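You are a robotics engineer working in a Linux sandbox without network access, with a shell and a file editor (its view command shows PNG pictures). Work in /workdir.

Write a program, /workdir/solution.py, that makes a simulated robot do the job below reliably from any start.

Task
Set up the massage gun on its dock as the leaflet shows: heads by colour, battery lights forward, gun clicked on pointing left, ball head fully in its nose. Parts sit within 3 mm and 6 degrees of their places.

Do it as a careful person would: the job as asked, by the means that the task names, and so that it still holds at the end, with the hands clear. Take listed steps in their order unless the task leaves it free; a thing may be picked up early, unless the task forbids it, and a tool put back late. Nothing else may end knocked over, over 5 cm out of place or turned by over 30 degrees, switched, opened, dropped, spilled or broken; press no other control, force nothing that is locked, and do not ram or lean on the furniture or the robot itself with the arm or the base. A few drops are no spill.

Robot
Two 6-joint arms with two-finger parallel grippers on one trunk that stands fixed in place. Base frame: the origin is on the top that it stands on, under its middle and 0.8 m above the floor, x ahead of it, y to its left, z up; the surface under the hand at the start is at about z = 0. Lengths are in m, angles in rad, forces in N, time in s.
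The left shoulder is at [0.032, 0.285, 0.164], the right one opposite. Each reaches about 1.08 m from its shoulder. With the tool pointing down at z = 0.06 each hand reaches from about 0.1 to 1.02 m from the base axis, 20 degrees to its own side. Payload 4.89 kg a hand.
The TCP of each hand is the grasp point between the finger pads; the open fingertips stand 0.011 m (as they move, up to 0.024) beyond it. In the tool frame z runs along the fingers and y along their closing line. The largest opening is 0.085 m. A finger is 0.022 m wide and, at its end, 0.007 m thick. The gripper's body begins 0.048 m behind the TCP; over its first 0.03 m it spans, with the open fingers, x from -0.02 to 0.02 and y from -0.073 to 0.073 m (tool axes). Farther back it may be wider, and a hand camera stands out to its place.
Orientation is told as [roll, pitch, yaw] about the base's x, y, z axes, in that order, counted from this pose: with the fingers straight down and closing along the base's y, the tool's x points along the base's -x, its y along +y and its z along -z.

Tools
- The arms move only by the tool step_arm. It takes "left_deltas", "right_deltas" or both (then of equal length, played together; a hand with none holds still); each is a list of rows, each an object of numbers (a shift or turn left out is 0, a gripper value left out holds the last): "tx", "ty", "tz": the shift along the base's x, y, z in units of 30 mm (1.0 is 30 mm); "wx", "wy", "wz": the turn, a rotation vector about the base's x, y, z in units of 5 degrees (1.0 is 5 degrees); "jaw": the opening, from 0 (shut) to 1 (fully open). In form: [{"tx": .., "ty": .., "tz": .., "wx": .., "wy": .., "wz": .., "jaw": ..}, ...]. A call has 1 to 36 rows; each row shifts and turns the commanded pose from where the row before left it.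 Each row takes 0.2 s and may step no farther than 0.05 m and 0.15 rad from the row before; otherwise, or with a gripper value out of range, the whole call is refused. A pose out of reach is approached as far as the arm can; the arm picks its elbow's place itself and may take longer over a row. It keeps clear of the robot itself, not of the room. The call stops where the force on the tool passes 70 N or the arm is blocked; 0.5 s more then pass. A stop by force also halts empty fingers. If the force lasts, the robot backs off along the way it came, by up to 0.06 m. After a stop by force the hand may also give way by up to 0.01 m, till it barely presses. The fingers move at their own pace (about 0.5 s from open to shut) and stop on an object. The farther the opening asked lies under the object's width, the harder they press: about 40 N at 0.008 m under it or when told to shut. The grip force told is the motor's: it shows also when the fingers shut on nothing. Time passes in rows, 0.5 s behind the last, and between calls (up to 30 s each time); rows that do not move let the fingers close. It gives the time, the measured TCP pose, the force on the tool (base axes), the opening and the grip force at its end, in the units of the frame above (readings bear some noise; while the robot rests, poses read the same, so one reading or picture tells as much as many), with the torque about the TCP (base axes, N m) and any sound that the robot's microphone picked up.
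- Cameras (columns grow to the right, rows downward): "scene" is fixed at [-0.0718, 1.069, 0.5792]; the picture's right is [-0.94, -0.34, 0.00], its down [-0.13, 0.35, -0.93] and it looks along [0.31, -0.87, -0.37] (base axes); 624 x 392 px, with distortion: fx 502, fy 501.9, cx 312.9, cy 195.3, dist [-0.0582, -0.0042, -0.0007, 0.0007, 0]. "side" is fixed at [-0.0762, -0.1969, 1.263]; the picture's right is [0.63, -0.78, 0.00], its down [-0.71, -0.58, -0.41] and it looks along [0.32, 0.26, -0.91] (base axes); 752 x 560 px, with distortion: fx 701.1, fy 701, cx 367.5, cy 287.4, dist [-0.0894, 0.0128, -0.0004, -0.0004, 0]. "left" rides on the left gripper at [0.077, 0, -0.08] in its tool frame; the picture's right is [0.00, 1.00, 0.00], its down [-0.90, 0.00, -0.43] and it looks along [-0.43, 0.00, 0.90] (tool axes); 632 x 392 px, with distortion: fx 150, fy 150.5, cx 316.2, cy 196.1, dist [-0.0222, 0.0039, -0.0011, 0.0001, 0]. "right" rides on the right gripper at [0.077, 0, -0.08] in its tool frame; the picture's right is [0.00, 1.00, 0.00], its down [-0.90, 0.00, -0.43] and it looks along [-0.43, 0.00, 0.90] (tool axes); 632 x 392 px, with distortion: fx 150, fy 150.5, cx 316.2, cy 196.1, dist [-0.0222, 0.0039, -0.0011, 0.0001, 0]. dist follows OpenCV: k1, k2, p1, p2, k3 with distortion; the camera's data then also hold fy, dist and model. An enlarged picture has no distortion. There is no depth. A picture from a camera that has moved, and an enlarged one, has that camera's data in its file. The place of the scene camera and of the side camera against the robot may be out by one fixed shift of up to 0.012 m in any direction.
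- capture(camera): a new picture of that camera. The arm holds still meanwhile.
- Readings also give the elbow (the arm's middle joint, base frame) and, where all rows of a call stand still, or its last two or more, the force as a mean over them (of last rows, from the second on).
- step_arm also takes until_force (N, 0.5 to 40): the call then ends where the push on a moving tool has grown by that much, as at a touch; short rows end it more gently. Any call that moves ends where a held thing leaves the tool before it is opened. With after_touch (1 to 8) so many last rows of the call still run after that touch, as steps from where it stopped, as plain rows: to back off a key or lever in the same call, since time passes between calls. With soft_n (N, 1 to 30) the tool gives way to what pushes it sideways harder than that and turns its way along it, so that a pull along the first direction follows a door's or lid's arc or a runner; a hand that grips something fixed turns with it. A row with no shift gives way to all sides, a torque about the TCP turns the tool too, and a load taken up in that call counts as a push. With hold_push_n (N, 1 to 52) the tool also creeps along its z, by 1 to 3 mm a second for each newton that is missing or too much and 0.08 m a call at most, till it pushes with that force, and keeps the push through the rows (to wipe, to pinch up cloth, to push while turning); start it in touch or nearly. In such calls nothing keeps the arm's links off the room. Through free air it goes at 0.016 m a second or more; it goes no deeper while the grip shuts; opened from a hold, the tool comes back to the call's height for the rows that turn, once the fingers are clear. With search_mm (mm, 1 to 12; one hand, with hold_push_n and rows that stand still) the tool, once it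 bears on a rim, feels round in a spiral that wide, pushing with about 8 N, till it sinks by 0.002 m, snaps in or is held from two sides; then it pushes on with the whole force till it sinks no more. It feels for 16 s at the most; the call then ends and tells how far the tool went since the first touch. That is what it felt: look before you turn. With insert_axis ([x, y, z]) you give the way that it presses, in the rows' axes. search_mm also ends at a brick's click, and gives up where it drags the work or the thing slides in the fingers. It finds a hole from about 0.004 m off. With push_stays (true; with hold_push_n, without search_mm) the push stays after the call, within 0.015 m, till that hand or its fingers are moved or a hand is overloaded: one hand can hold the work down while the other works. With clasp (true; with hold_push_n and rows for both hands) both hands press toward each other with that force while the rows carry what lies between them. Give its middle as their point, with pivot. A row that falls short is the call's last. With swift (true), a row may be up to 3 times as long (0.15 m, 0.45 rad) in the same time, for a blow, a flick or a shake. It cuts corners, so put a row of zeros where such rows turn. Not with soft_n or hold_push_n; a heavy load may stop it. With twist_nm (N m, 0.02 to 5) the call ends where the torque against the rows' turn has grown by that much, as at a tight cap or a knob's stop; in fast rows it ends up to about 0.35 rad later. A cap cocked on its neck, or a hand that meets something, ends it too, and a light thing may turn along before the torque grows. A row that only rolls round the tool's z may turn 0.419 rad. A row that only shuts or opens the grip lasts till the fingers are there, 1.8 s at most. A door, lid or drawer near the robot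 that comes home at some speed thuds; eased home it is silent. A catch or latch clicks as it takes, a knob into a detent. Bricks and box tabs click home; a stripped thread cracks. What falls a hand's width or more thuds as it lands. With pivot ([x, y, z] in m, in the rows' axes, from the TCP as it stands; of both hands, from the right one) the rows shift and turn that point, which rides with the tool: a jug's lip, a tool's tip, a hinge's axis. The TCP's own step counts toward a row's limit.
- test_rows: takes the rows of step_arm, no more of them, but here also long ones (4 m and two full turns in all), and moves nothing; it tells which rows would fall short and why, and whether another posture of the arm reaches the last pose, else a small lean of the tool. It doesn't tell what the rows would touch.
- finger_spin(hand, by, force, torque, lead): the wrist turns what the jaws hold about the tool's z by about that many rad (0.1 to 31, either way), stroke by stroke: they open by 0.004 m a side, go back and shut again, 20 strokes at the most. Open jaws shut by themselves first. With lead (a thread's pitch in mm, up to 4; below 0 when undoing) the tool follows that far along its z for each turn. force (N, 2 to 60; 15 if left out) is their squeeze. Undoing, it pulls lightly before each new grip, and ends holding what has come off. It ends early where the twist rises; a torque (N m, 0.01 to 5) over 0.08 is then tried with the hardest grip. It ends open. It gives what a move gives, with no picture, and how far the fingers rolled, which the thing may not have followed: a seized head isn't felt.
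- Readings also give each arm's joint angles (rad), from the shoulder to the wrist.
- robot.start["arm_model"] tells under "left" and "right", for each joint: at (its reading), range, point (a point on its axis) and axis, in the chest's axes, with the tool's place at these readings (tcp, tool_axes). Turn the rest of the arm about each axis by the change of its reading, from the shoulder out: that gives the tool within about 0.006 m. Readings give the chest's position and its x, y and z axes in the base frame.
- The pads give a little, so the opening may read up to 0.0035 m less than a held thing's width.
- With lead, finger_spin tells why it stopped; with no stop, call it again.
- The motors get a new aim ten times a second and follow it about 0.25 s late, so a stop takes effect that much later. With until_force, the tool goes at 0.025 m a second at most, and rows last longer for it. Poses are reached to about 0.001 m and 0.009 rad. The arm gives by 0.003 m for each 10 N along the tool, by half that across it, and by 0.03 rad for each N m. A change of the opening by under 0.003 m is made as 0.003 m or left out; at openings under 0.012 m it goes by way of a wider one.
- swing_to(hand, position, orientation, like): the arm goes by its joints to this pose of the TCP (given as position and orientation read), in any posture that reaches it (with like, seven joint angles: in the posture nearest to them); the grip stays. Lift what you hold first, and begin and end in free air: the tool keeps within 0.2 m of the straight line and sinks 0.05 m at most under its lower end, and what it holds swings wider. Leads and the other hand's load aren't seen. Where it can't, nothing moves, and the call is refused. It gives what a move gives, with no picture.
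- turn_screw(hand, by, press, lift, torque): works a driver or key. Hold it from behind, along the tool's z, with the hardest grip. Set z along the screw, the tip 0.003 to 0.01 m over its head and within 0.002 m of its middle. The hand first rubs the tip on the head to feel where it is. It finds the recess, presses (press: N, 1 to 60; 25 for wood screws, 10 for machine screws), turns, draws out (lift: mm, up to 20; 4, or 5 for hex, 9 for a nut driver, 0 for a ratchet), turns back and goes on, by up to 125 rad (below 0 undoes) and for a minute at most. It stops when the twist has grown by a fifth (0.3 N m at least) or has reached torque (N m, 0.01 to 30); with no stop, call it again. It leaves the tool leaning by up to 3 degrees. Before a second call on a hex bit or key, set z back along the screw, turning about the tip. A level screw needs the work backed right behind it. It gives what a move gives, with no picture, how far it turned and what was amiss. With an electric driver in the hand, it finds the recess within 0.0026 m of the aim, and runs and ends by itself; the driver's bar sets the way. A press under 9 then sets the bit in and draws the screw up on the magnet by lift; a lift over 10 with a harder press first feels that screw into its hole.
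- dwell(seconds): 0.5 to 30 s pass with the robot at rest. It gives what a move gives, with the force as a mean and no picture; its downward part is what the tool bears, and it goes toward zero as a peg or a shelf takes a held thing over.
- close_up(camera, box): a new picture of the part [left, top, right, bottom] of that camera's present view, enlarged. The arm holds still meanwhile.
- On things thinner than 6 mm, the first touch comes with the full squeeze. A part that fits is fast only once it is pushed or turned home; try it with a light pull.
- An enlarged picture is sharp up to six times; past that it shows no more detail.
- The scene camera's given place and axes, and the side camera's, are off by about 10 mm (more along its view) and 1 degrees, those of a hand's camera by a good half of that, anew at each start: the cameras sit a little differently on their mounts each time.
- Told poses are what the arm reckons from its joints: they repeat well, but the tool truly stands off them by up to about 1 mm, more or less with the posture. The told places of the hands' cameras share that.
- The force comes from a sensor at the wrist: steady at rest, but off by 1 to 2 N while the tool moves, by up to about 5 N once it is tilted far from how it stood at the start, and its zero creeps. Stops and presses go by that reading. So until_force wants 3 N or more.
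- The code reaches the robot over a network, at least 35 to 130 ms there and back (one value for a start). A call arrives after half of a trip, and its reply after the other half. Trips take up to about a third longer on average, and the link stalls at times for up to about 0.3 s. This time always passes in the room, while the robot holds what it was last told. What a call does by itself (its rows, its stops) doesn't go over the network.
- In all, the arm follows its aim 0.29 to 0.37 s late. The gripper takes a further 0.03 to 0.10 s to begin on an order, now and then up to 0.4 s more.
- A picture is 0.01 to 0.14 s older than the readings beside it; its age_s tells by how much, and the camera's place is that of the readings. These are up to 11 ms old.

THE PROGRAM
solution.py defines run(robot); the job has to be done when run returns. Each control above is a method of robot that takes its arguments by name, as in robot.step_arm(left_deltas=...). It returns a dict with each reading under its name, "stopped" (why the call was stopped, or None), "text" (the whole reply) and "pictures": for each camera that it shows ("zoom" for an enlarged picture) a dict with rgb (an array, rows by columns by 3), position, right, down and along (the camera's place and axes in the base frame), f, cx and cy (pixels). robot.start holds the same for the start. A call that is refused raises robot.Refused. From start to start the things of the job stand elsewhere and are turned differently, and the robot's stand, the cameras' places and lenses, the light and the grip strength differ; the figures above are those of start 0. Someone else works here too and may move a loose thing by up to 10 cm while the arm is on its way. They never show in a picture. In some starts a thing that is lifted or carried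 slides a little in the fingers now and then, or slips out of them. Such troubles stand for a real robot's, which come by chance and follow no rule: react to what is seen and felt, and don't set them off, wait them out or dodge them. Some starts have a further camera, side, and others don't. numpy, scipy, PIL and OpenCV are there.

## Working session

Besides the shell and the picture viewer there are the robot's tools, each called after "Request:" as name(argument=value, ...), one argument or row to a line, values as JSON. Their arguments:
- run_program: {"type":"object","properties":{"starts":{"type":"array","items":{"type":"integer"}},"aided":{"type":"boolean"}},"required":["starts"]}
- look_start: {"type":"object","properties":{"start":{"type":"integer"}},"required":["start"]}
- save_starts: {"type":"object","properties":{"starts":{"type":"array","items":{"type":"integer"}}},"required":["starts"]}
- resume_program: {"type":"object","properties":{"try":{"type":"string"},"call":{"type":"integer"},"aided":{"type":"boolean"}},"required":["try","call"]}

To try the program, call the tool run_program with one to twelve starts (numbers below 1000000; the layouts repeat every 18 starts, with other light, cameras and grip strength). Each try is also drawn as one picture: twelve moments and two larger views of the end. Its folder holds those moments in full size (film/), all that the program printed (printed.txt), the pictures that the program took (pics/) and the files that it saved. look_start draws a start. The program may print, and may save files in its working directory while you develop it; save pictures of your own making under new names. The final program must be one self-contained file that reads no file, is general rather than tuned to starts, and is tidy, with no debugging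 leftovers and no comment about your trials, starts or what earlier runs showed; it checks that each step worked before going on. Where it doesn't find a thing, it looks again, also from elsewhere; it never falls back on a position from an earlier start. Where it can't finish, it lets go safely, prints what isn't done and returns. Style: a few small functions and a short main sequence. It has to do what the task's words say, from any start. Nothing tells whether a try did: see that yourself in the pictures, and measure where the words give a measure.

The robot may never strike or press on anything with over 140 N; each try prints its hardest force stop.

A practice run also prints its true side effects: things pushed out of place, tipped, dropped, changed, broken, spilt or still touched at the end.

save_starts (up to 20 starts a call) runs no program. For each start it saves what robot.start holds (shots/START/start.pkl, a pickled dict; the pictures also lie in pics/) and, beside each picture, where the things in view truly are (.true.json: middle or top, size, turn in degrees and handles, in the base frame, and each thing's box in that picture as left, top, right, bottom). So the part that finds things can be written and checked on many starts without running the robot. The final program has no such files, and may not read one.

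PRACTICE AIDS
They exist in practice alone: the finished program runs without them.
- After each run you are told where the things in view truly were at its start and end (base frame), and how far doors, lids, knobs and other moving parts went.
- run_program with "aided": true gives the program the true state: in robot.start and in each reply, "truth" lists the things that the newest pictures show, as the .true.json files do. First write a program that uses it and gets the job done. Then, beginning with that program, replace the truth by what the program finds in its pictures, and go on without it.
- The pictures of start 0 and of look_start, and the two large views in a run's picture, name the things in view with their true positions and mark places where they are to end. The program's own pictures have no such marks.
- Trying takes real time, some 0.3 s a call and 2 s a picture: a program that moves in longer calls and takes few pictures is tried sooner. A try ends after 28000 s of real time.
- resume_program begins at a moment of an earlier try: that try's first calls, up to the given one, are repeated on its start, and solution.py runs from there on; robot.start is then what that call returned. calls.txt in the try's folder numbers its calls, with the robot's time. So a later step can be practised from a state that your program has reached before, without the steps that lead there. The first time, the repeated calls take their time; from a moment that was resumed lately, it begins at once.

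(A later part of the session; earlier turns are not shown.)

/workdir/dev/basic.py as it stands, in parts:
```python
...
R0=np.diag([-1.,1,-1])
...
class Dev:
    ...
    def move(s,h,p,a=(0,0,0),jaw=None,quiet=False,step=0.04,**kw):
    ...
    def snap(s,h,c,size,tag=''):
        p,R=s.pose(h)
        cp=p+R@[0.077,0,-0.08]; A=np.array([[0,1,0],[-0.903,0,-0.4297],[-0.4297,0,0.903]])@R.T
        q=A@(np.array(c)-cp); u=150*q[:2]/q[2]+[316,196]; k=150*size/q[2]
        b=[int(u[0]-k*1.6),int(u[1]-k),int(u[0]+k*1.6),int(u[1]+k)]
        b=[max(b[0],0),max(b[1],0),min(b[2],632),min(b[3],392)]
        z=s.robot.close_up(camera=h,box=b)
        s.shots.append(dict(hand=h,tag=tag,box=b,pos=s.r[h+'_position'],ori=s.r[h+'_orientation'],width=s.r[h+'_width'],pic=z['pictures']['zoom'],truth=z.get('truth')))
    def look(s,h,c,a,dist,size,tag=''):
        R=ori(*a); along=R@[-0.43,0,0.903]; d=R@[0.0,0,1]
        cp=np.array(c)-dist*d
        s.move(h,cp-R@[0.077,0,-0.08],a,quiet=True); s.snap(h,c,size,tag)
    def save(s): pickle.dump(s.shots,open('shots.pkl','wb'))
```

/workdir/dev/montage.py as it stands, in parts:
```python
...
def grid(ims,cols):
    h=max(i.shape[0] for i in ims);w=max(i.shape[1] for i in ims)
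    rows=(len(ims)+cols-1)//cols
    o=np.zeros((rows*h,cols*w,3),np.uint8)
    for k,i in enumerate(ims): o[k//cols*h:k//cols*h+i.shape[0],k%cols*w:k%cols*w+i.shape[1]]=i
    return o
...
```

View /workdir/view/a.png

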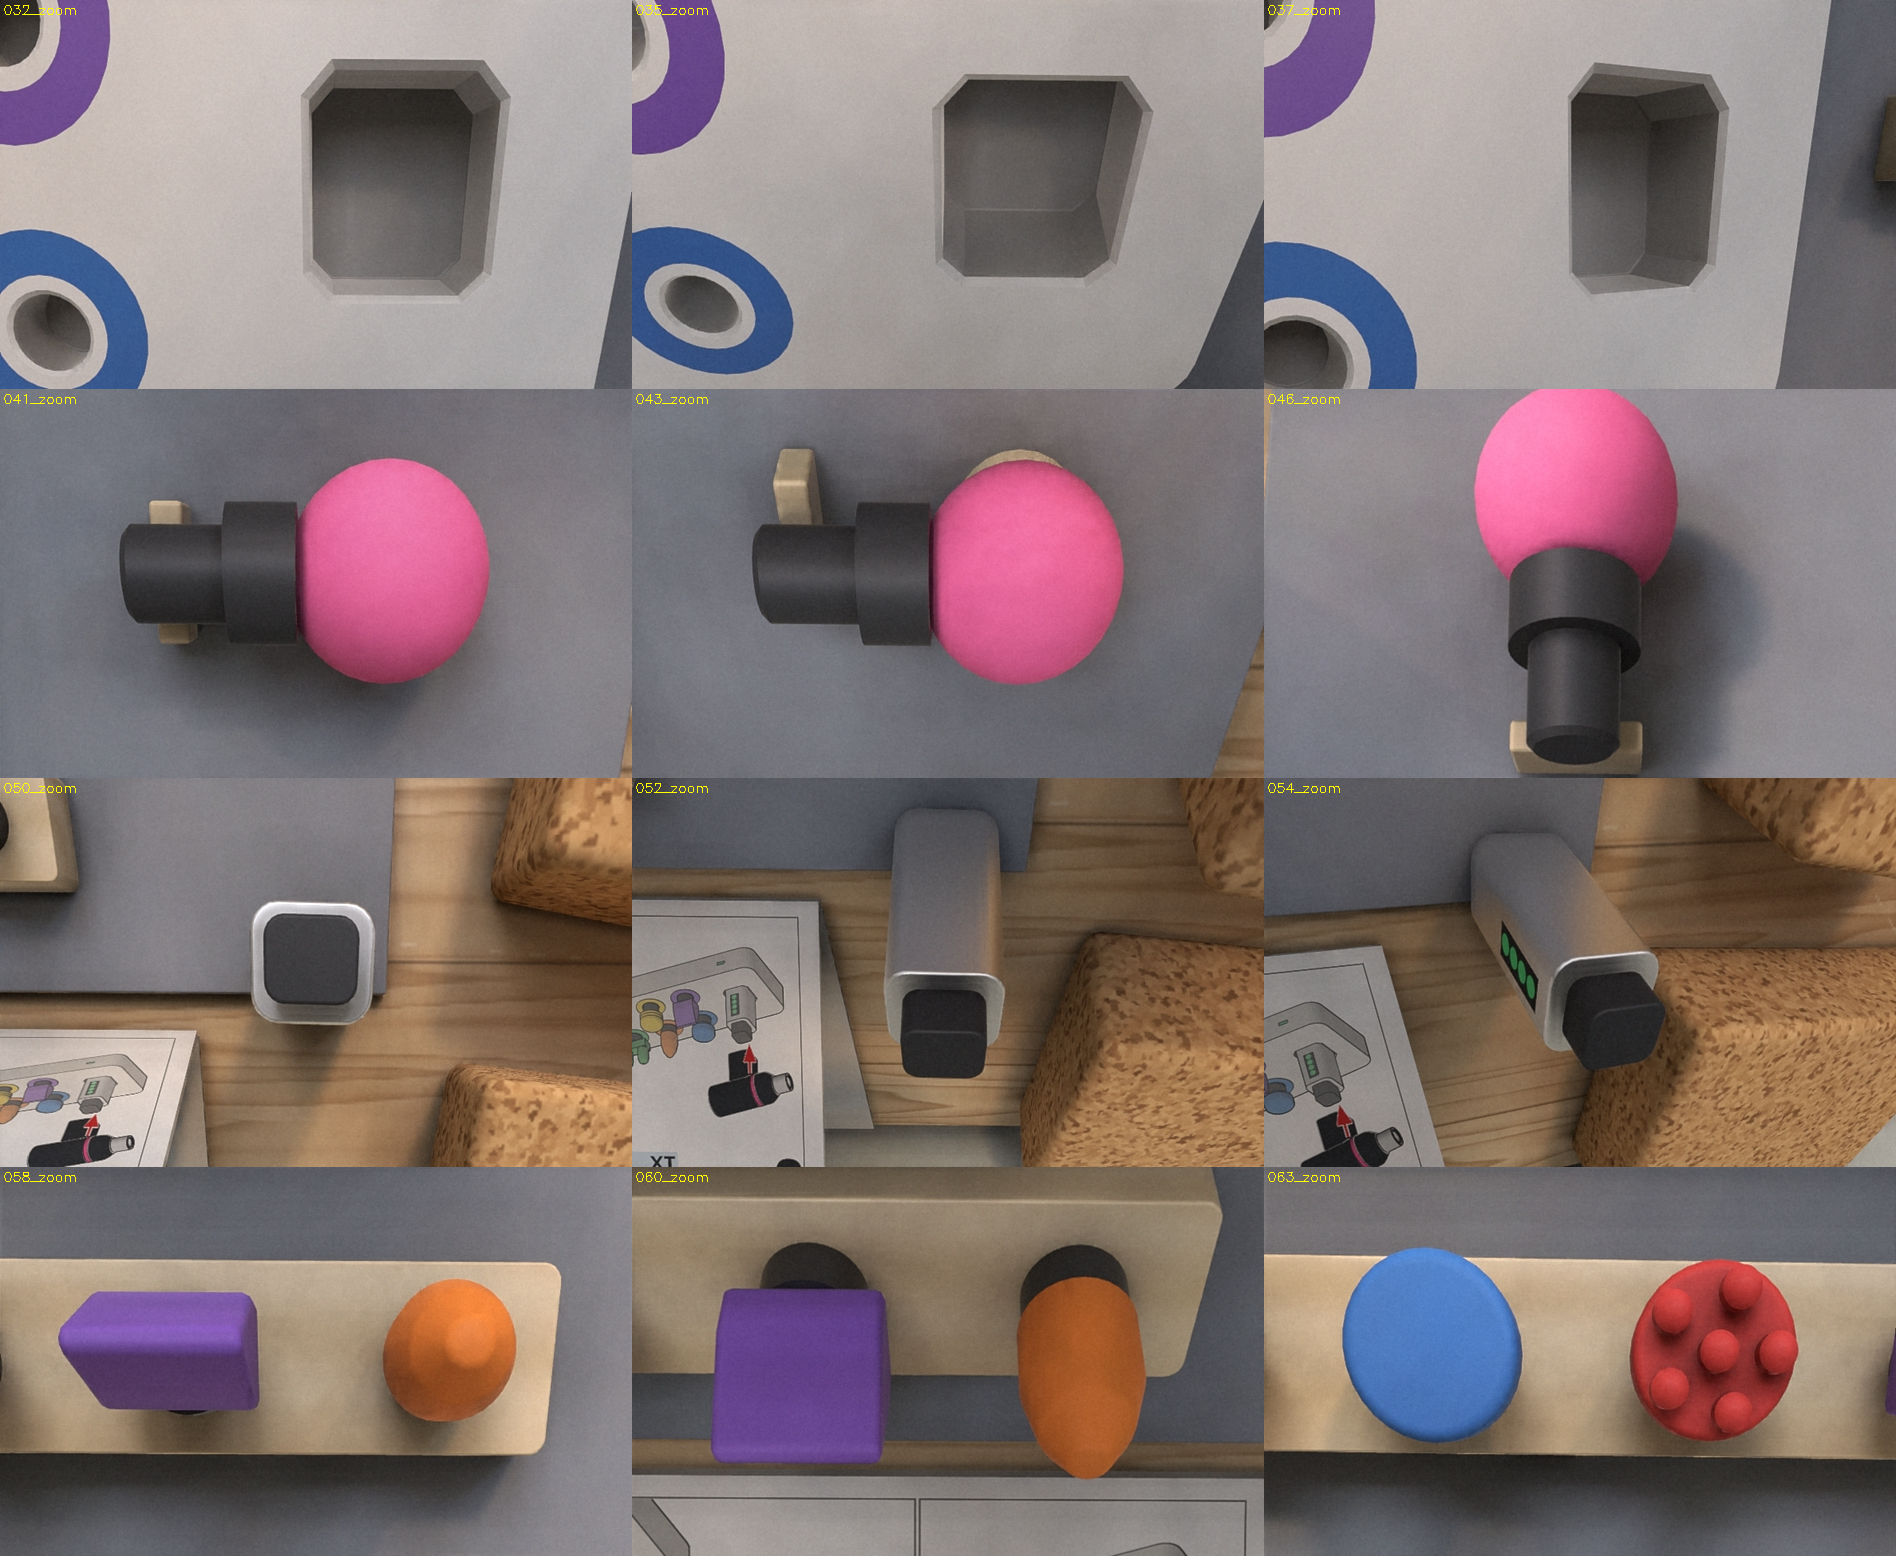

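View /workdir/view/b.png

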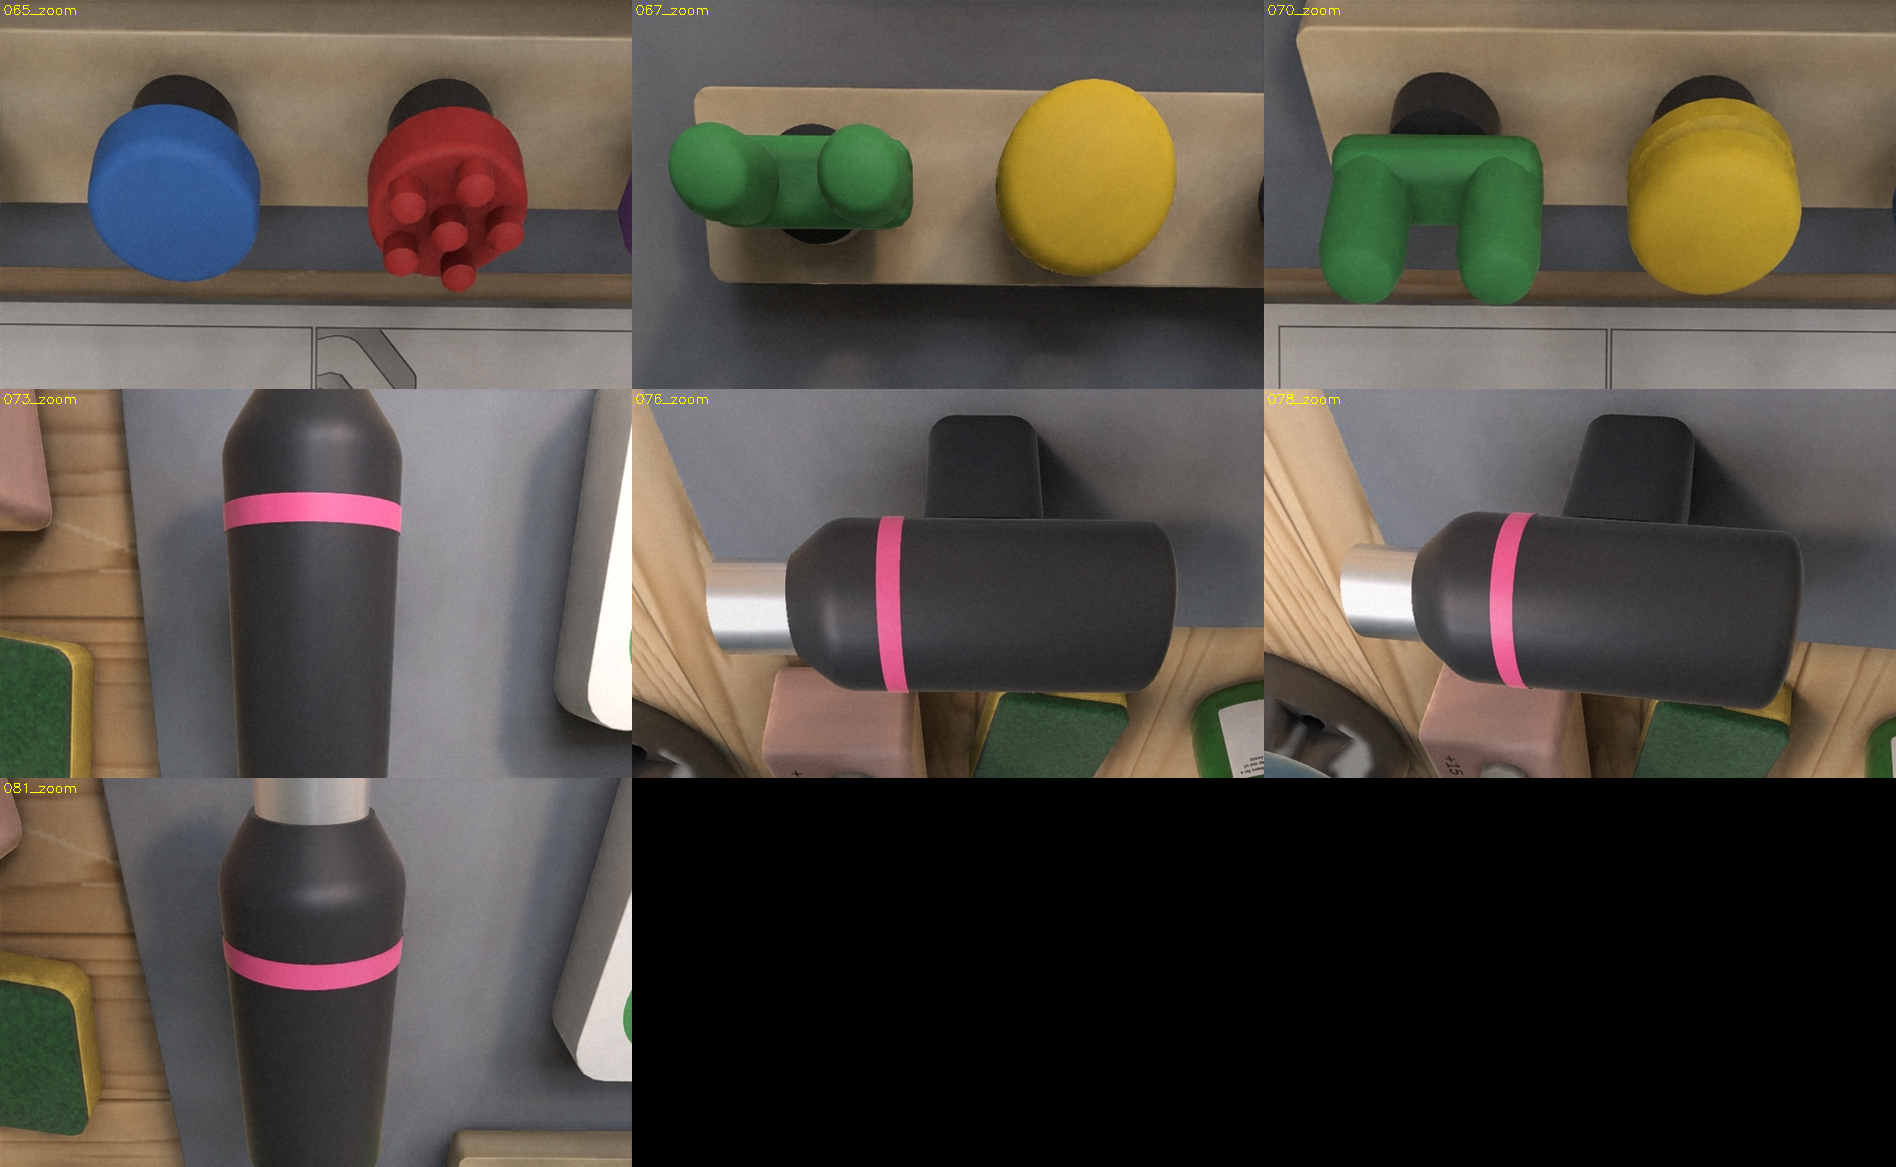

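```bash
cd /workdir; cat > dev/cal0.py <<'E'
import pickle,numpy as np,cv2,sys
from scipy.optimize import least_squares
from scipy.spatial.transform import Rotation as Rot
HUE=dict(red=358,orange=24,yellow=46,green=130,blue=212,purple=270)
def cam(p,c):
    A=np.array([p['right'],p['down'],p['along']]).T
    A=Rot.from_matrix(A).as_matrix()
    return p['position']+A@c[:3], A@Rot.from_rotvec(c[3:]).as_matrix()
def back(p,c,uv,z):
    o,A=cam(p,c); d=np.c_[(uv-[p['cx'],p['cy']])/p['f'],np.ones(len(uv))]@A.T
    return o+d*((z-o[2])/d[:,2])[:,None]
def rings(p,z=0.043):
    hsv=cv2.cvtColor(cv2.GaussianBlur(p['rgb'],(0,0),0.8).astype(np.float32)/255,cv2.COLOR_RGB2HSV); out={}
    for n,h in HUE.items():
        m=((abs((hsv[...,0]-h+180)%360-180)<(12 if n in('red','orange','yellow') else 30))&(hsv[...,1]>0.3)).astype(np.uint8)
        cs,hi=cv2.findContours(m,cv2.RETR_CCOMP,cv2.CHAIN_APPROX_NONE)
        for i,c in enumerate(cs):
            if hi[0,i,3]<0 and hi[0,i,2]>=0 and len(c)>100:
                uv=c[:,0].astype(float); P=back(p,np.zeros(6),uv,z); r=np.linalg.norm(P-P.mean(0),axis=1)
                if abs(r.mean()-0.02)<0.003 and r.std()<0.001 and uv.min()>1 and uv[:,0].max()<630 and uv[:,1].max()<387: out[n]=uv[::4]
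    return out
def calib(S,verbose=True):
    obs=[(s['pic'],rings(s['pic'])) for s in S]
    names=list(HUE)
    c0=[np.mean([back(p,np.zeros(6),r[n],0.043).mean(0)[:2] for p,r in obs if n in r],0) for n in names]
    def res(x):
        return np.concatenate([np.linalg.norm(back(p,x[:6],uv,x[6])[:,:2]-x[8:].reshape(6,2)[names.index(n)],axis=1)-x[7] for p,r in obs for n,uv in r.items()])*1000
    x=least_squares(res,np.r_[np.zeros(6),0.043,0.02,np.ravel(c0)],x_scale=1e-3).x
    if verbose:
        print([len(r) for p,r in obs]); print('cam',x[:3]*1000,np.degrees(x[3:6]),'z',x[6],'r',x[7],'rms',res(x).std()); print(dict(zip(names,x[8:].reshape(6,2).round(4).tolist())))
        for p,r in obs: print(np.round(1000*np.mean([np.r_[np.mean([back(p,x[:6],uv,x[6]).min(0),back(p,x[:6],uv,x[6]).max(0)],0)[:2]-x[8:].reshape(6,2)[names.index(n)]] for n,uv in r.items()],0),2))
    return x
if __name__=='__main__':
    S=pickle.load(open(sys.argv[1],'rb'))
    x=calib([s for s in S if s['tag']=='dock'])
    np.save('dev/cal.npy',x)
    for k,s in enumerate([s for s in S if s['tag']=='well'][:1]):
        uv=np.array([[333,59],[484,60],[510,97],[491,275],[464,301],[328,300],[303,273],[302,96],[337,70],[480,70],[500,102],[484,270],[459,293],[334,293],[312,266],[312,103.]])
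        print(back(s['pic'],x[:6],uv[:8],x[6]).round(4)); print(back(s['pic'],x[:6],uv[8:],x[6]-0.0015).round(4))
        print('floor',[ (z,back(s['pic'],x[:6],np.array([[473,113.],[463,259]]),z)[:,1].round(4)) for z in (0.015,0.019,0.023)])
E
python3 dev/cal0.py runs/006_start4/shots.pkl
```

```text
[6, 6, 6, 4, 6, 6, 6, 6]
cam [ 1.20600231 -2.77652348  3.83950271] [-0.97782744  0.37421791 -0.13274172] z 0.042983710527201124 r 0.02086613310160805 rms 0.3154476913922777
{'red': [0.2356, -0.1014], 'orange': [0.2932, -0.045], 'yellow': [0.2358, -0.0448], 'green': [0.293, -0.1016], 'blue': [0.2934, 0.0115], 'purple': [0.236, 0.0117]}
[0.02 0.06]
[-0.11 -0.01]
[-0.06 -0.25]
[-0.08  0.09]
[ 0.28 -0.06]
[-0.07  0.12]
[ 0.04 -0.03]
[-0.11  0.04]
[[0.2433 0.074  0.043 ]
 [0.2434 0.1019 0.043 ]
 [0.2492 0.1074 0.043 ]
 [0.281  0.1074 0.043 ]
 [0.2863 0.1023 0.043 ]
 [0.2861 0.0731 0.043 ]
 [0.2807 0.0679 0.043 ]
 [0.2491 0.0682 0.043 ]]
[[0.2448 0.0748 0.0415]
 [0.2447 0.1016 0.0415]
 [0.2498 0.106  0.0415]
 [0.2802 0.1062 0.0415]
 [0.2849 0.1013 0.0415]
 [0.2849 0.0744 0.0415]
 [0.2794 0.0698 0.0415]
 [0.2501 0.0701 0.0415]]
floor [(0.015, array([0.1062, 0.1069])), (0.019, array([0.1054, 0.1061])), (0.023, array([0.1047, 0.1053]))]
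```

```bash
cd /workdir
python3 - <<'E'
import pickle,cv2,numpy as np
def proj(p,X):
    A=np.array([p['right'],p['down'],p['along']]); q=(np.array(X,float)-p['position'])@A.T
    return cv2.projectPoints(q,np.zeros(3),np.zeros(3),np.array([[p['f'],0,p['cx']],[0,p['fy'],p['cy']],[0,0,1]]),np.array(p['dist']))[0][:,0]
def ray(p,uv):
    n=cv2.undistortPoints(np.array([[uv]],float),np.array([[p['f'],0,p['cx']],[0,p['fy'],p['cy']],[0,0,1]]),np.array(p['dist']))[0,0]
    return np.r_[n,1]@np.array([p['right'],p['down'],p['along']])
def at(p,uv,ax,val):
    d=ray(p,uv); return (p['position']+d*(val-p['position'][ax])/d[ax]).round(3)
P={s:pickle.load(open(f'shots/{s}/start.pkl','rb'))['pictures'] for s in range(18)}
k=2256/2219
for s,uv in [(15,(520*k,(1102-1101)*k+100)),(17,((2032-1479)*k,200)),(2,((1800-1479)*k,75*k)),(8,((1700-1479)*k,(1203-1101)*k)),(0,(560*k,135*k))]:
    p=P[s]['side']; print(s,p['position'],[at(p,uv,2,z) for z in (0.6,0.7,0.8)])
p=P[4]['side']
f=lambda u,v:((u-740)*k,(v-551)*k)
print('leaflet bottom',at(p,f(1006,758),2,0.003),at(p,f(1243,786),2,0.003),'top',at(p,f(1282,619),2,0.265))
print('block far',[at(p,f(*u),2,0.076) for u in [(843,642),(965,660),(945,725),(817,703)]])
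print('block near',[at(p,f(*u),2,0.076) for u in [(818,740),(895,765),(855,890),(783,868)]])
print('timer',[at(p,f(*u),2,0.055) for u in [(1318,905),(1400,915),(1400,955),(1310,945)]])
print('board',[at(p,f(*u),2,0.009) for u in [(952,768),(1292,799),(1290,953),(926,912)]])
print('rack',[at(p,f(*u),2,0.031) for u in [(1025,786),(1218,806),(1216,826),(1023,806)]])
p=P[2]['side'];f=lambda u,v:((u-1479)*k,v*k)
print('peg',at(p,f(1961,295),2,0.02))
E
cat dev/basic.py > solution.py; cat >> solution.py <<'E'
def run(robot):
    d=Dev(robot)
    d.move('right',[0.45,-0.3,0.36]); d.move('right',[0.4,-0.55,0.36])
    d.move('left',[0.4,0.3,0.32])
    D=np.array([0.265,-0.03,0.042])
    d.move('left',[0.4,0.45,0.32])
    for a,dist in [((0,0,0),0.2),((0,0,25),0.2),((-60,0,0),0.25),((90,0,0),0.25),((0,25,0),0.2),((0,-25,0),0.2)]:
        d.look('right',D,a,dist,0.09,'dock')
    d.move('right',[0.36,-0.14,0.25],(90,0,0))
    d.move('right',[0.36,-0.16,0.17],(90,45,0))
    for yaw in (90,0):
        d.move('left',[0.36,0.1,0.2],(yaw,0,0))
        for jaw in (1,0.6,0.3):
            d.move('left',[0.36,0.1,0.2],(yaw,0,0),jaw=jaw)
            d.snap('right',[0.36,0.1,0.23],0.07,'grip')
            d.shots[-1]['other']=(d.r['left_position'],d.r['left_orientation'],d.r['left_width'])
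        d.snap('right',[0.36,0.1,0.3],0.17,'grip')
        d.shots[-1]['other']=(d.r['left_position'],d.r['left_orientation'],d.r['left_width'])
    d.save()
E
```

```text
15 [ 0.216  -0.1477  1.0029] [array([0.354, 0.057, 0.6  ]), array([0.319, 0.006, 0.7  ]), array([ 0.285, -0.045,  0.8  ])]
17 [ 0.2237 -0.1613  0.9811] [array([ 0.35 , -0.036,  0.6  ]), array([ 0.317, -0.069,  0.7  ]), array([ 0.284, -0.102,  0.8  ])]
2 [-0.0847  0.0175  1.2907] [array([0.42 , 0.005, 0.6  ]), array([0.347, 0.007, 0.7  ]), array([0.274, 0.008, 0.8  ])]
8 [0.1885 0.0336 1.0009] [array([0.369, 0.073, 0.6  ]), array([0.324, 0.063, 0.7  ]), array([0.279, 0.053, 0.8  ])]
0 [-0.0762 -0.1969  1.263 ] [array([ 0.449, -0.072,  0.6  ]), array([ 0.37 , -0.091,  0.7  ]), array([ 0.29, -0.11,  0.8 ])]
leaflet bottom [0.485 0.211 0.003] [ 0.482 -0.22   0.003] top [ 0.633 -0.215  0.265]
block far [array([0.655, 0.544, 0.076]), array([0.638, 0.304, 0.076]), array([0.5  , 0.31 , 0.076]), array([0.52 , 0.553, 0.076])]
block near [array([0.447, 0.528, 0.076]), array([0.415, 0.379, 0.076]), array([0.194, 0.39 , 0.076]), array([0.214, 0.518, 0.076])]
timer [array([ 0.264, -0.337,  0.055]), array([ 0.262, -0.471,  0.055]), array([ 0.198, -0.468,  0.055]), array([ 0.198, -0.324,  0.055])]
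board [array([0.451, 0.304, 0.009]), array([ 0.464, -0.308,  0.009]), array([ 0.191, -0.307,  0.009]), array([0.186, 0.292, 0.009])]
rack [array([0.422, 0.162, 0.031]), array([ 0.425, -0.173,  0.031]), array([ 0.387, -0.171,  0.031]), array([0.384, 0.159, 0.031])]
peg [ 0.3   -0.265  0.02 ]
```

Request:
run_program(
  starts=[4],
)

```text
start 4: the program ran to its end; ended at 50 s after 34 calls; force stops 0; side effects: none; picture: runs/007_start4/film.png
truly, at the start (base frame, m): flat massage head middle [0.395, -0.028, 0.037], turned -90.0 degrees; bullet massage head middle [0.395, 0.138, 0.047], turned -90.0 degrees; fork massage head middle [0.395, -0.138, 0.047], turned -90.0 degrees; wedge massage head middle [0.395, 0.082, 0.046], turned -90.0 degrees; cushion massage head middle [0.395, -0.083, 0.041], turned -90.0 degrees; spiked massage head middle [0.395, 0.027, 0.041], turned -90.0 degrees; battery pack middle [0.448, 0.267, 0.059], turned -1.0 degrees; ball massage head middle [0.25, 0.231, 0.029], turned -90.0 degrees; massage gun middle [0.278, -0.232, 0.053], turned 0.0 degrees; mat spray trigger middle [0.41, -0.369, 0.18], turned to -0.0 degrees (shut 0.0, open 20.0); foam roller middle [0.58, -0.41, 0.165], turned 0.0 degrees; mat spray middle [0.44, -0.365, 0.112], turned 8.0 degrees; massage gun leaflet middle [0.568, 0.0, 0.133], turned -90.0 degrees; sponge middle [0.325, -0.375, 0.016]; add key middle [0.231, -0.355, 0.059], slid to -0.0 (shut 0.0, open 0.002); start key middle [0.231, -0.395, 0.059], slid to -0.0 (shut 0.0, open 0.002)
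truly, at the end (base frame, m): flat massage head middle [0.395, -0.028, 0.037], turned -90.0 degrees; bullet massage head middle [0.395, 0.138, 0.047], turned -90.0 degrees; fork massage head middle [0.395, -0.138, 0.047], turned -90.0 degrees; wedge massage head middle [0.395, 0.082, 0.046], turned -90.0 degrees; cushion massage head middle [0.395, -0.083, 0.041], turned -90.0 degrees; spiked massage head middle [0.395, 0.027, 0.041], turned -90.0 degrees; battery pack middle [0.448, 0.267, 0.059], turned -1.0 degrees; ball massage head middle [0.25, 0.231, 0.029], turned -90.0 degrees; massage gun middle [0.278, -0.232, 0.053], turned 0.0 degrees; mat spray trigger middle [0.41, -0.369, 0.18], turned to -0.0 degrees (shut 0.0, open 20.0); massage gun work board middle [0.32, 0.0, 0.016], turned -90.0 degrees; charging dock middle [0.265, 0.0, 0.026], turned -90.0 degrees; mat spray middle [0.44, -0.365, 0.112], turned 8.0 degrees; massage gun leaflet middle [0.568, 0.0, 0.133], turned -90.0 degrees; add key middle [0.231, -0.355, 0.059], slid to -0.0 (shut 0.0, open 0.002); sponge middle [0.325, -0.375, 0.016]
truly, parts that move: mat spray trigger turns from 0 (shut) to 20 (open) degrees: -0 at the start, -0 to -0 on the way, -0 at the end; add key slides from 0 (shut) to 2 (open) mm: -0 at the start, -0 to -0 on the way, -0 at the end; start key slides from 0 (shut) to 2 (open) mm: -0 at the start, -0 to -0 on the way, -0 at the end; middle bench drawer slides from 0 (shut) to 360 (open) mm: 0 at the start, 0 to 0 on the way, 0 at the end
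move right [ 0.45 -0.3   0.36] [0.4503, -0.2997, 0.36] [0.002, -0.002, 0.0] None 1.5 [0.2, 0.1, -0.2] 0.0851
move right [ 0.4  -0.55  0.36] [0.4001, -0.5503, 0.36] [0.002, -0.002, 0.0] None 3.9 [0.1, 0.7, 0.2] 0.0851
move left [0.4  0.3  0.32] [0.3996, 0.3, 0.3194] [-0.002, 0.0, 0.0] None 6.0 [0.4, 0.0, -0.6] 0.0851
move left [0.4  0.45 0.32] [0.3993, 0.4499, 0.3202] [-0.002, 0.0, 0.0] None 7.7 [-0.3, -0.3, -0.4] 0.0851
move right [ 0.36 -0.14  0.25] [0.3621, -0.1414, 0.2502] [0.004, -0.003, 1.567] None 31.3 [-0.2, 0.2, -0.5] 0.0851
move right [ 0.36 -0.16  0.17] [0.3617, -0.1618, 0.1704] [0.005, -0.783, 1.571] None 33.6 [-0.2, 1.4, 1.6] 0.0851
move left [0.36 0.1  0.2 ] [0.3592, 0.0998, 0.2007] [0.0, 0.004, 1.569] None 37.1 [0.1, 0.5, -0.7] 0.0851
move left [0.36 0.1  0.2 ] [0.3602, 0.1, 0.2007] [0.0, 0.002, 1.569] None 38.3 [-0.3, -0.1, -0.4] 0.0851
move left [0.36 0.1  0.2 ] [0.3602, 0.1, 0.2007] [0.0, 0.002, 1.569] None 39.7 [-0.1, -0.1, -0.3] 0.0513
move left [0.36 0.1  0.2 ] [0.3602, 0.1, 0.2007] [0.0, 0.002, 1.569] None 41.2 [-0.3, 0.3, -0.4] 0.0253
move left [0.36 0.1  0.2 ] [0.3601, 0.0999, 0.2005] [-0.002, 0.002, 0.0] None 45.0 [-0.7, 0.5, 0.3] 0.0253
move left [0.36 0.1  0.2 ] [0.3601, 0.0999, 0.2005] [-0.002, 0.002, 0.002] None 46.5 [-0.6, 0.3, -0.1] 0.0851
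move left [0.36 0.1  0.2 ] [0.3601, 0.0999, 0.2005] [-0.002, 0.002, 0.002] None 48.0 [-0.5, 0.4, 0.2] 0.0513
move left [0.36 0.1  0.2 ] [0.3601, 0.0999, 0.2005] [-0.002, 0.002, 0.002] None 49.6 [-0.2, 0.5, 0.2] 0.0253
```

```bash
cd /workdir
cat > /tmp/g.py <<'E'
import sys;sys.path.insert(0,'dev')
from cal0 import *
from basic import R0
from montage import grid
S=pickle.load(open('runs/007_start4/shots.pkl','rb'))
x=calib([s for s in S if s['tag']=='dock'])
ims=[]
for k,s in enumerate([s for s in S if s['tag']=='grip']):
    p=s['pic'];o,A=cam(p,x[:6]);tp=np.array(s['other'][0])
    big=k%4==3
    sc=1.5 if big else 3
    W,H=500,480
    u,v=np.meshgrid(np.arange(W),np.arange(H))
    z0=0.27 if big else 0.125
    X=np.stack([tp[0]+(u-W/2)/sc/1000,np.full(u.shape,tp[1]),tp[2]+z0-v/sc/1000],-1)
    q=(X-o)@A; m=(q[...,:2]/q[...,2:]*p['f']+[p['cx'],p['cy']]).astype(np.float32)
    im=cv2.remap(p['rgb'],m[...,0],m[...,1],cv2.INTER_LINEAR)[...,::-1]
    im=(255*(im/255)**0.55).astype(np.uint8).copy()
    st=50 if big else 20
    for g in range(-300,301,st):
        c=int(W/2+g*sc); cv2.line(im,(c,0),(c,H),(0,200,0),1); cv2.putText(im,str(g),(c+1,H-3),0,0.35,(0,0,255))
        r=int((z0*1000-g)*sc); cv2.line(im,(0,r),(W,r),(0,200,0),1); cv2.putText(im,str(g),(0,r-2),0,0.35,(0,0,255))
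    cv2.putText(im,str(s['other'][2]),(200,15),0,0.5,(0,0,255)); ims.append(im)
print(o,tp)
cv2.imwrite('view/a.png',grid(ims,4))
E
python3 /tmp/g.py
```

```text
[5, 3, 4, 4, 4, 6]
cam [ 3.06904941 -3.43594188 14.94033061] [ 0.03302685 -1.00254384 -0.32405439] z 0.042877119619942956 r 0.021113793564098014 rms 0.2805180515790841
{'red': [0.2349, -0.1015], 'orange': [0.2931, -0.0443], 'yellow': [0.2349, -0.0442], 'green': [0.293, -0.1016], 'blue': [0.2932, 0.0129], 'purple': [0.2351, 0.0129]}
[-0.    0.01]
[-0.07 -0.14]
[0.09 0.03]
[-0.01  0.1 ]
[ 0.25 -0.03]
[-0.25 -0.02]
[ 0.35796972 -0.25948995  0.16405559] [0.3601 0.0999 0.2005]
```

View /workdir/view/a.png

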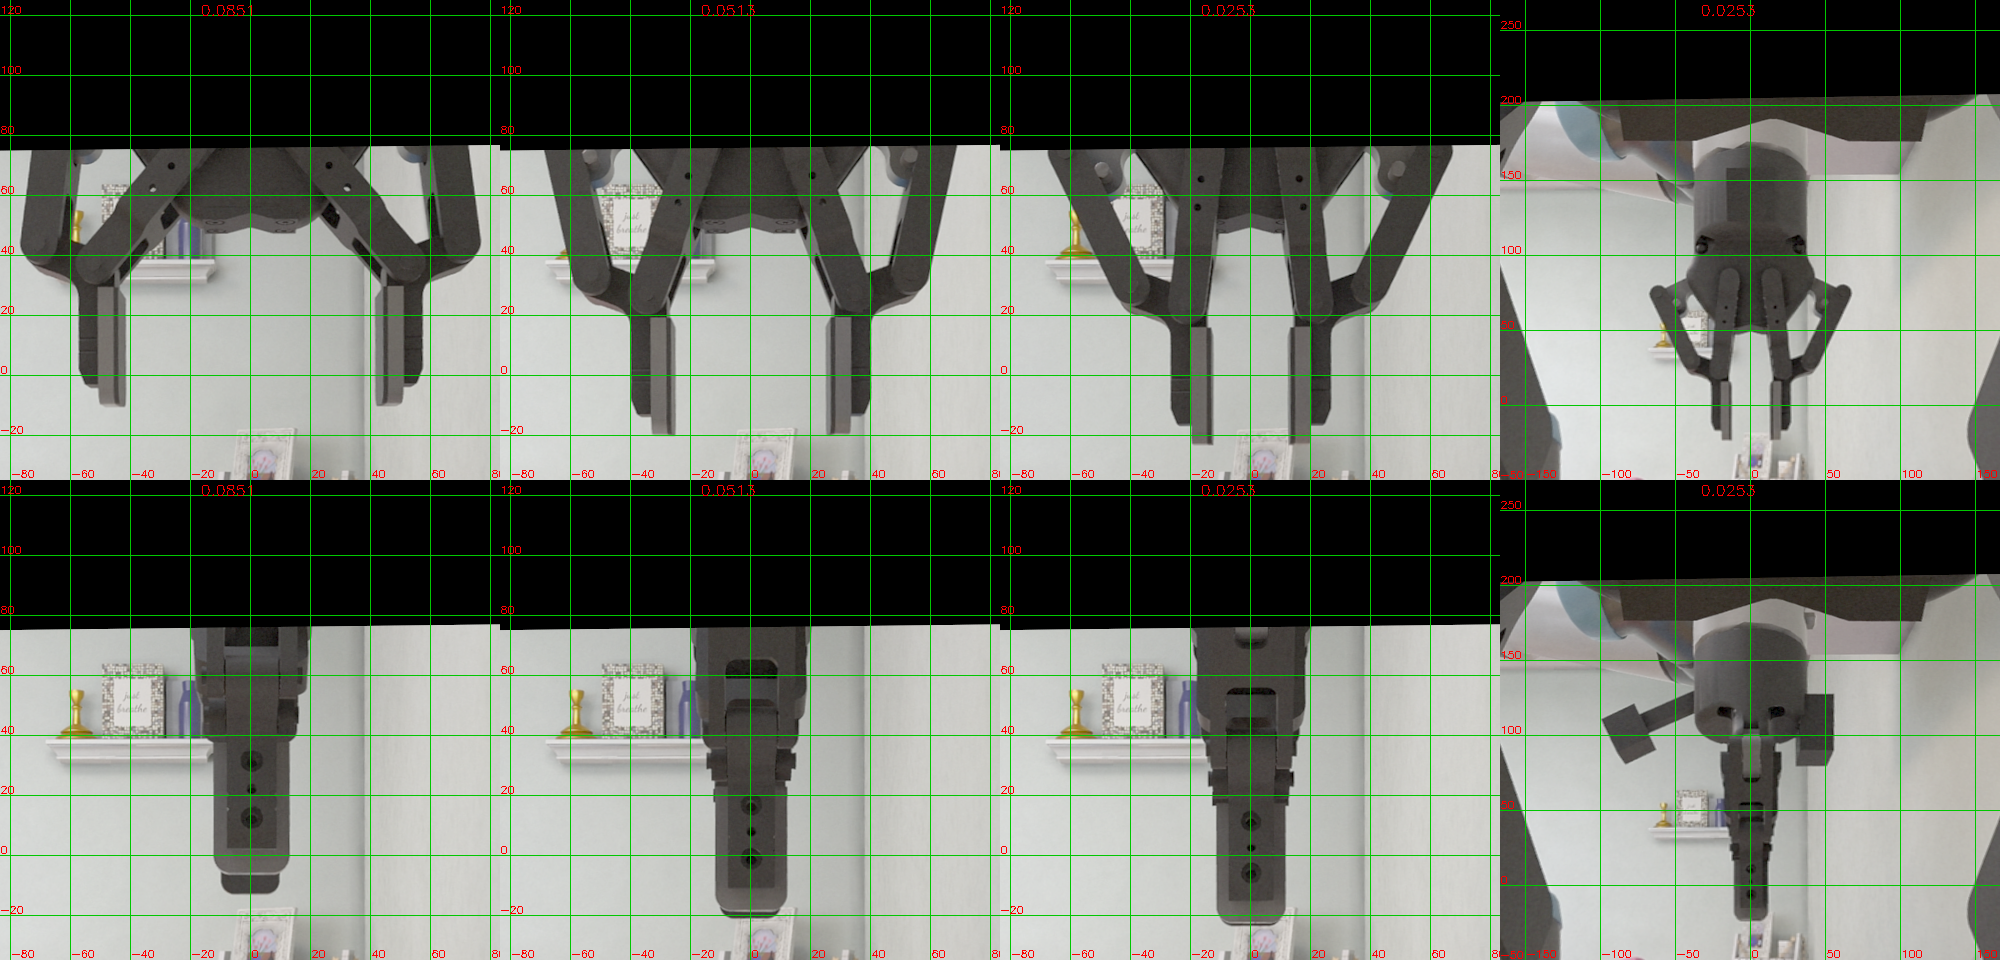

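```bash
cd /workdir
cat > /tmp/g.py <<'E'
import sys;sys.path.insert(0,'dev')
from cal0 import *
for f in ('006','007'):
  S=pickle.load(open(f'runs/{f}_start4/shots.pkl','rb'))
  obs=[(s['pic'],rings(s['pic'])) for s in S if s['tag']=='dock']
  names=list(HUE)
  c0=[np.mean([back(p,np.zeros(6),r[n],0.043).mean(0)[:2] for p,r in obs if n in r],0) for n in names]
  for mode in ('f','fk','fc'):
    def res(x):
        out=[]
        for p,r in obs:
            for n,uv in r.items():
                c=np.array([p['cx'],p['cy']]); m=(uv-c)/p['f']*(1+x[20])
                if mode=='fk': m=m*(1+x[21]*(m**2).sum(1,keepdims=True))
                if mode=='fc': m=m+x[21:23]
                out.append(np.linalg.norm(back(p,x[:6],m*p['f']+c,x[6])[:,:2]-x[8:20].reshape(6,2)[names.index(n)],axis=1)-x[7])
        return np.concatenate(out)*1000
    x=least_squares(res,np.r_[np.zeros(6),0.043,0.02,np.ravel(c0),0,0,0],x_scale=1e-3).x
    print(f,mode,'cam',(x[:3]*1000).round(2),np.degrees(x[3:6]).round(2),'z',x[6].round(4),'r',x[7].round(5),'rms',res(x).std().round(3),x[20:].round(4)); print(x[8:20].reshape(6,2).round(4).tolist())
E
python3 /tmp/g.py
```

```text
006 f cam [ 1.14 -2.57  3.65] [-1.11  0.4  -0.13] z 0.043 r 0.02099 rms 0.312 [0.0074 0.     0.    ]
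[[0.2355, -0.1019], [0.2934, -0.0452], [0.2356, -0.0449], [0.2932, -0.1021], [0.2936, 0.0118], [0.2358, 0.0119]]
006 fk cam [ 1.04 -2.5   3.66] [-1.3   0.44 -0.15] z 0.0431 r 0.02116 rms 0.311 [0.015  0.0052 0.    ]
[[0.2352, -0.1024], [0.2936, -0.0453], [0.2354, -0.0451], [0.2935, -0.1026], [0.2938, 0.0121], [0.2355, 0.0122]]
006 fc cam [ 1.27 -2.3   3.06] [-1.02  0.57 -0.07] z 0.0431 r 0.0211 rms 0.309 [ 0.0088 -0.0042  0.0027]
[[0.2353, -0.1021], [0.2935, -0.0453], [0.2354, -0.045], [0.2933, -0.1024], [0.2937, 0.012], [0.2356, 0.0122]]
007 f cam [ 2.93 -3.14 14.32] [-0.11 -0.97 -0.31] z 0.043 r 0.02127 rms 0.278 [0.0064 0.     0.    ]
[[0.2347, -0.102], [0.2933, -0.0444], [0.2347, -0.0443], [0.2932, -0.1023], [0.2934, 0.0133], [0.2349, 0.0132]]
007 fk cam [ 2.78 -3.19 14.5 ] [-0.33 -0.92 -0.32] z 0.0431 r 0.02144 rms 0.276 [0.0153 0.0052 0.    ]
[[0.2344, -0.1026], [0.2935, -0.0445], [0.2345, -0.0444], [0.2934, -0.1028], [0.2936, 0.0136], [0.2346, 0.0135]]
007 fc cam [ 3.06 -2.85 13.81] [-0.05 -0.81 -0.23] z 0.043 r 0.02135 rms 0.275 [ 0.007  -0.0041  0.0014]
[[0.2346, -0.1022], [0.2934, -0.0445], [0.2346, -0.0443], [0.2933, -0.1025], [0.2936, 0.0134], [0.2347, 0.0135]]
```

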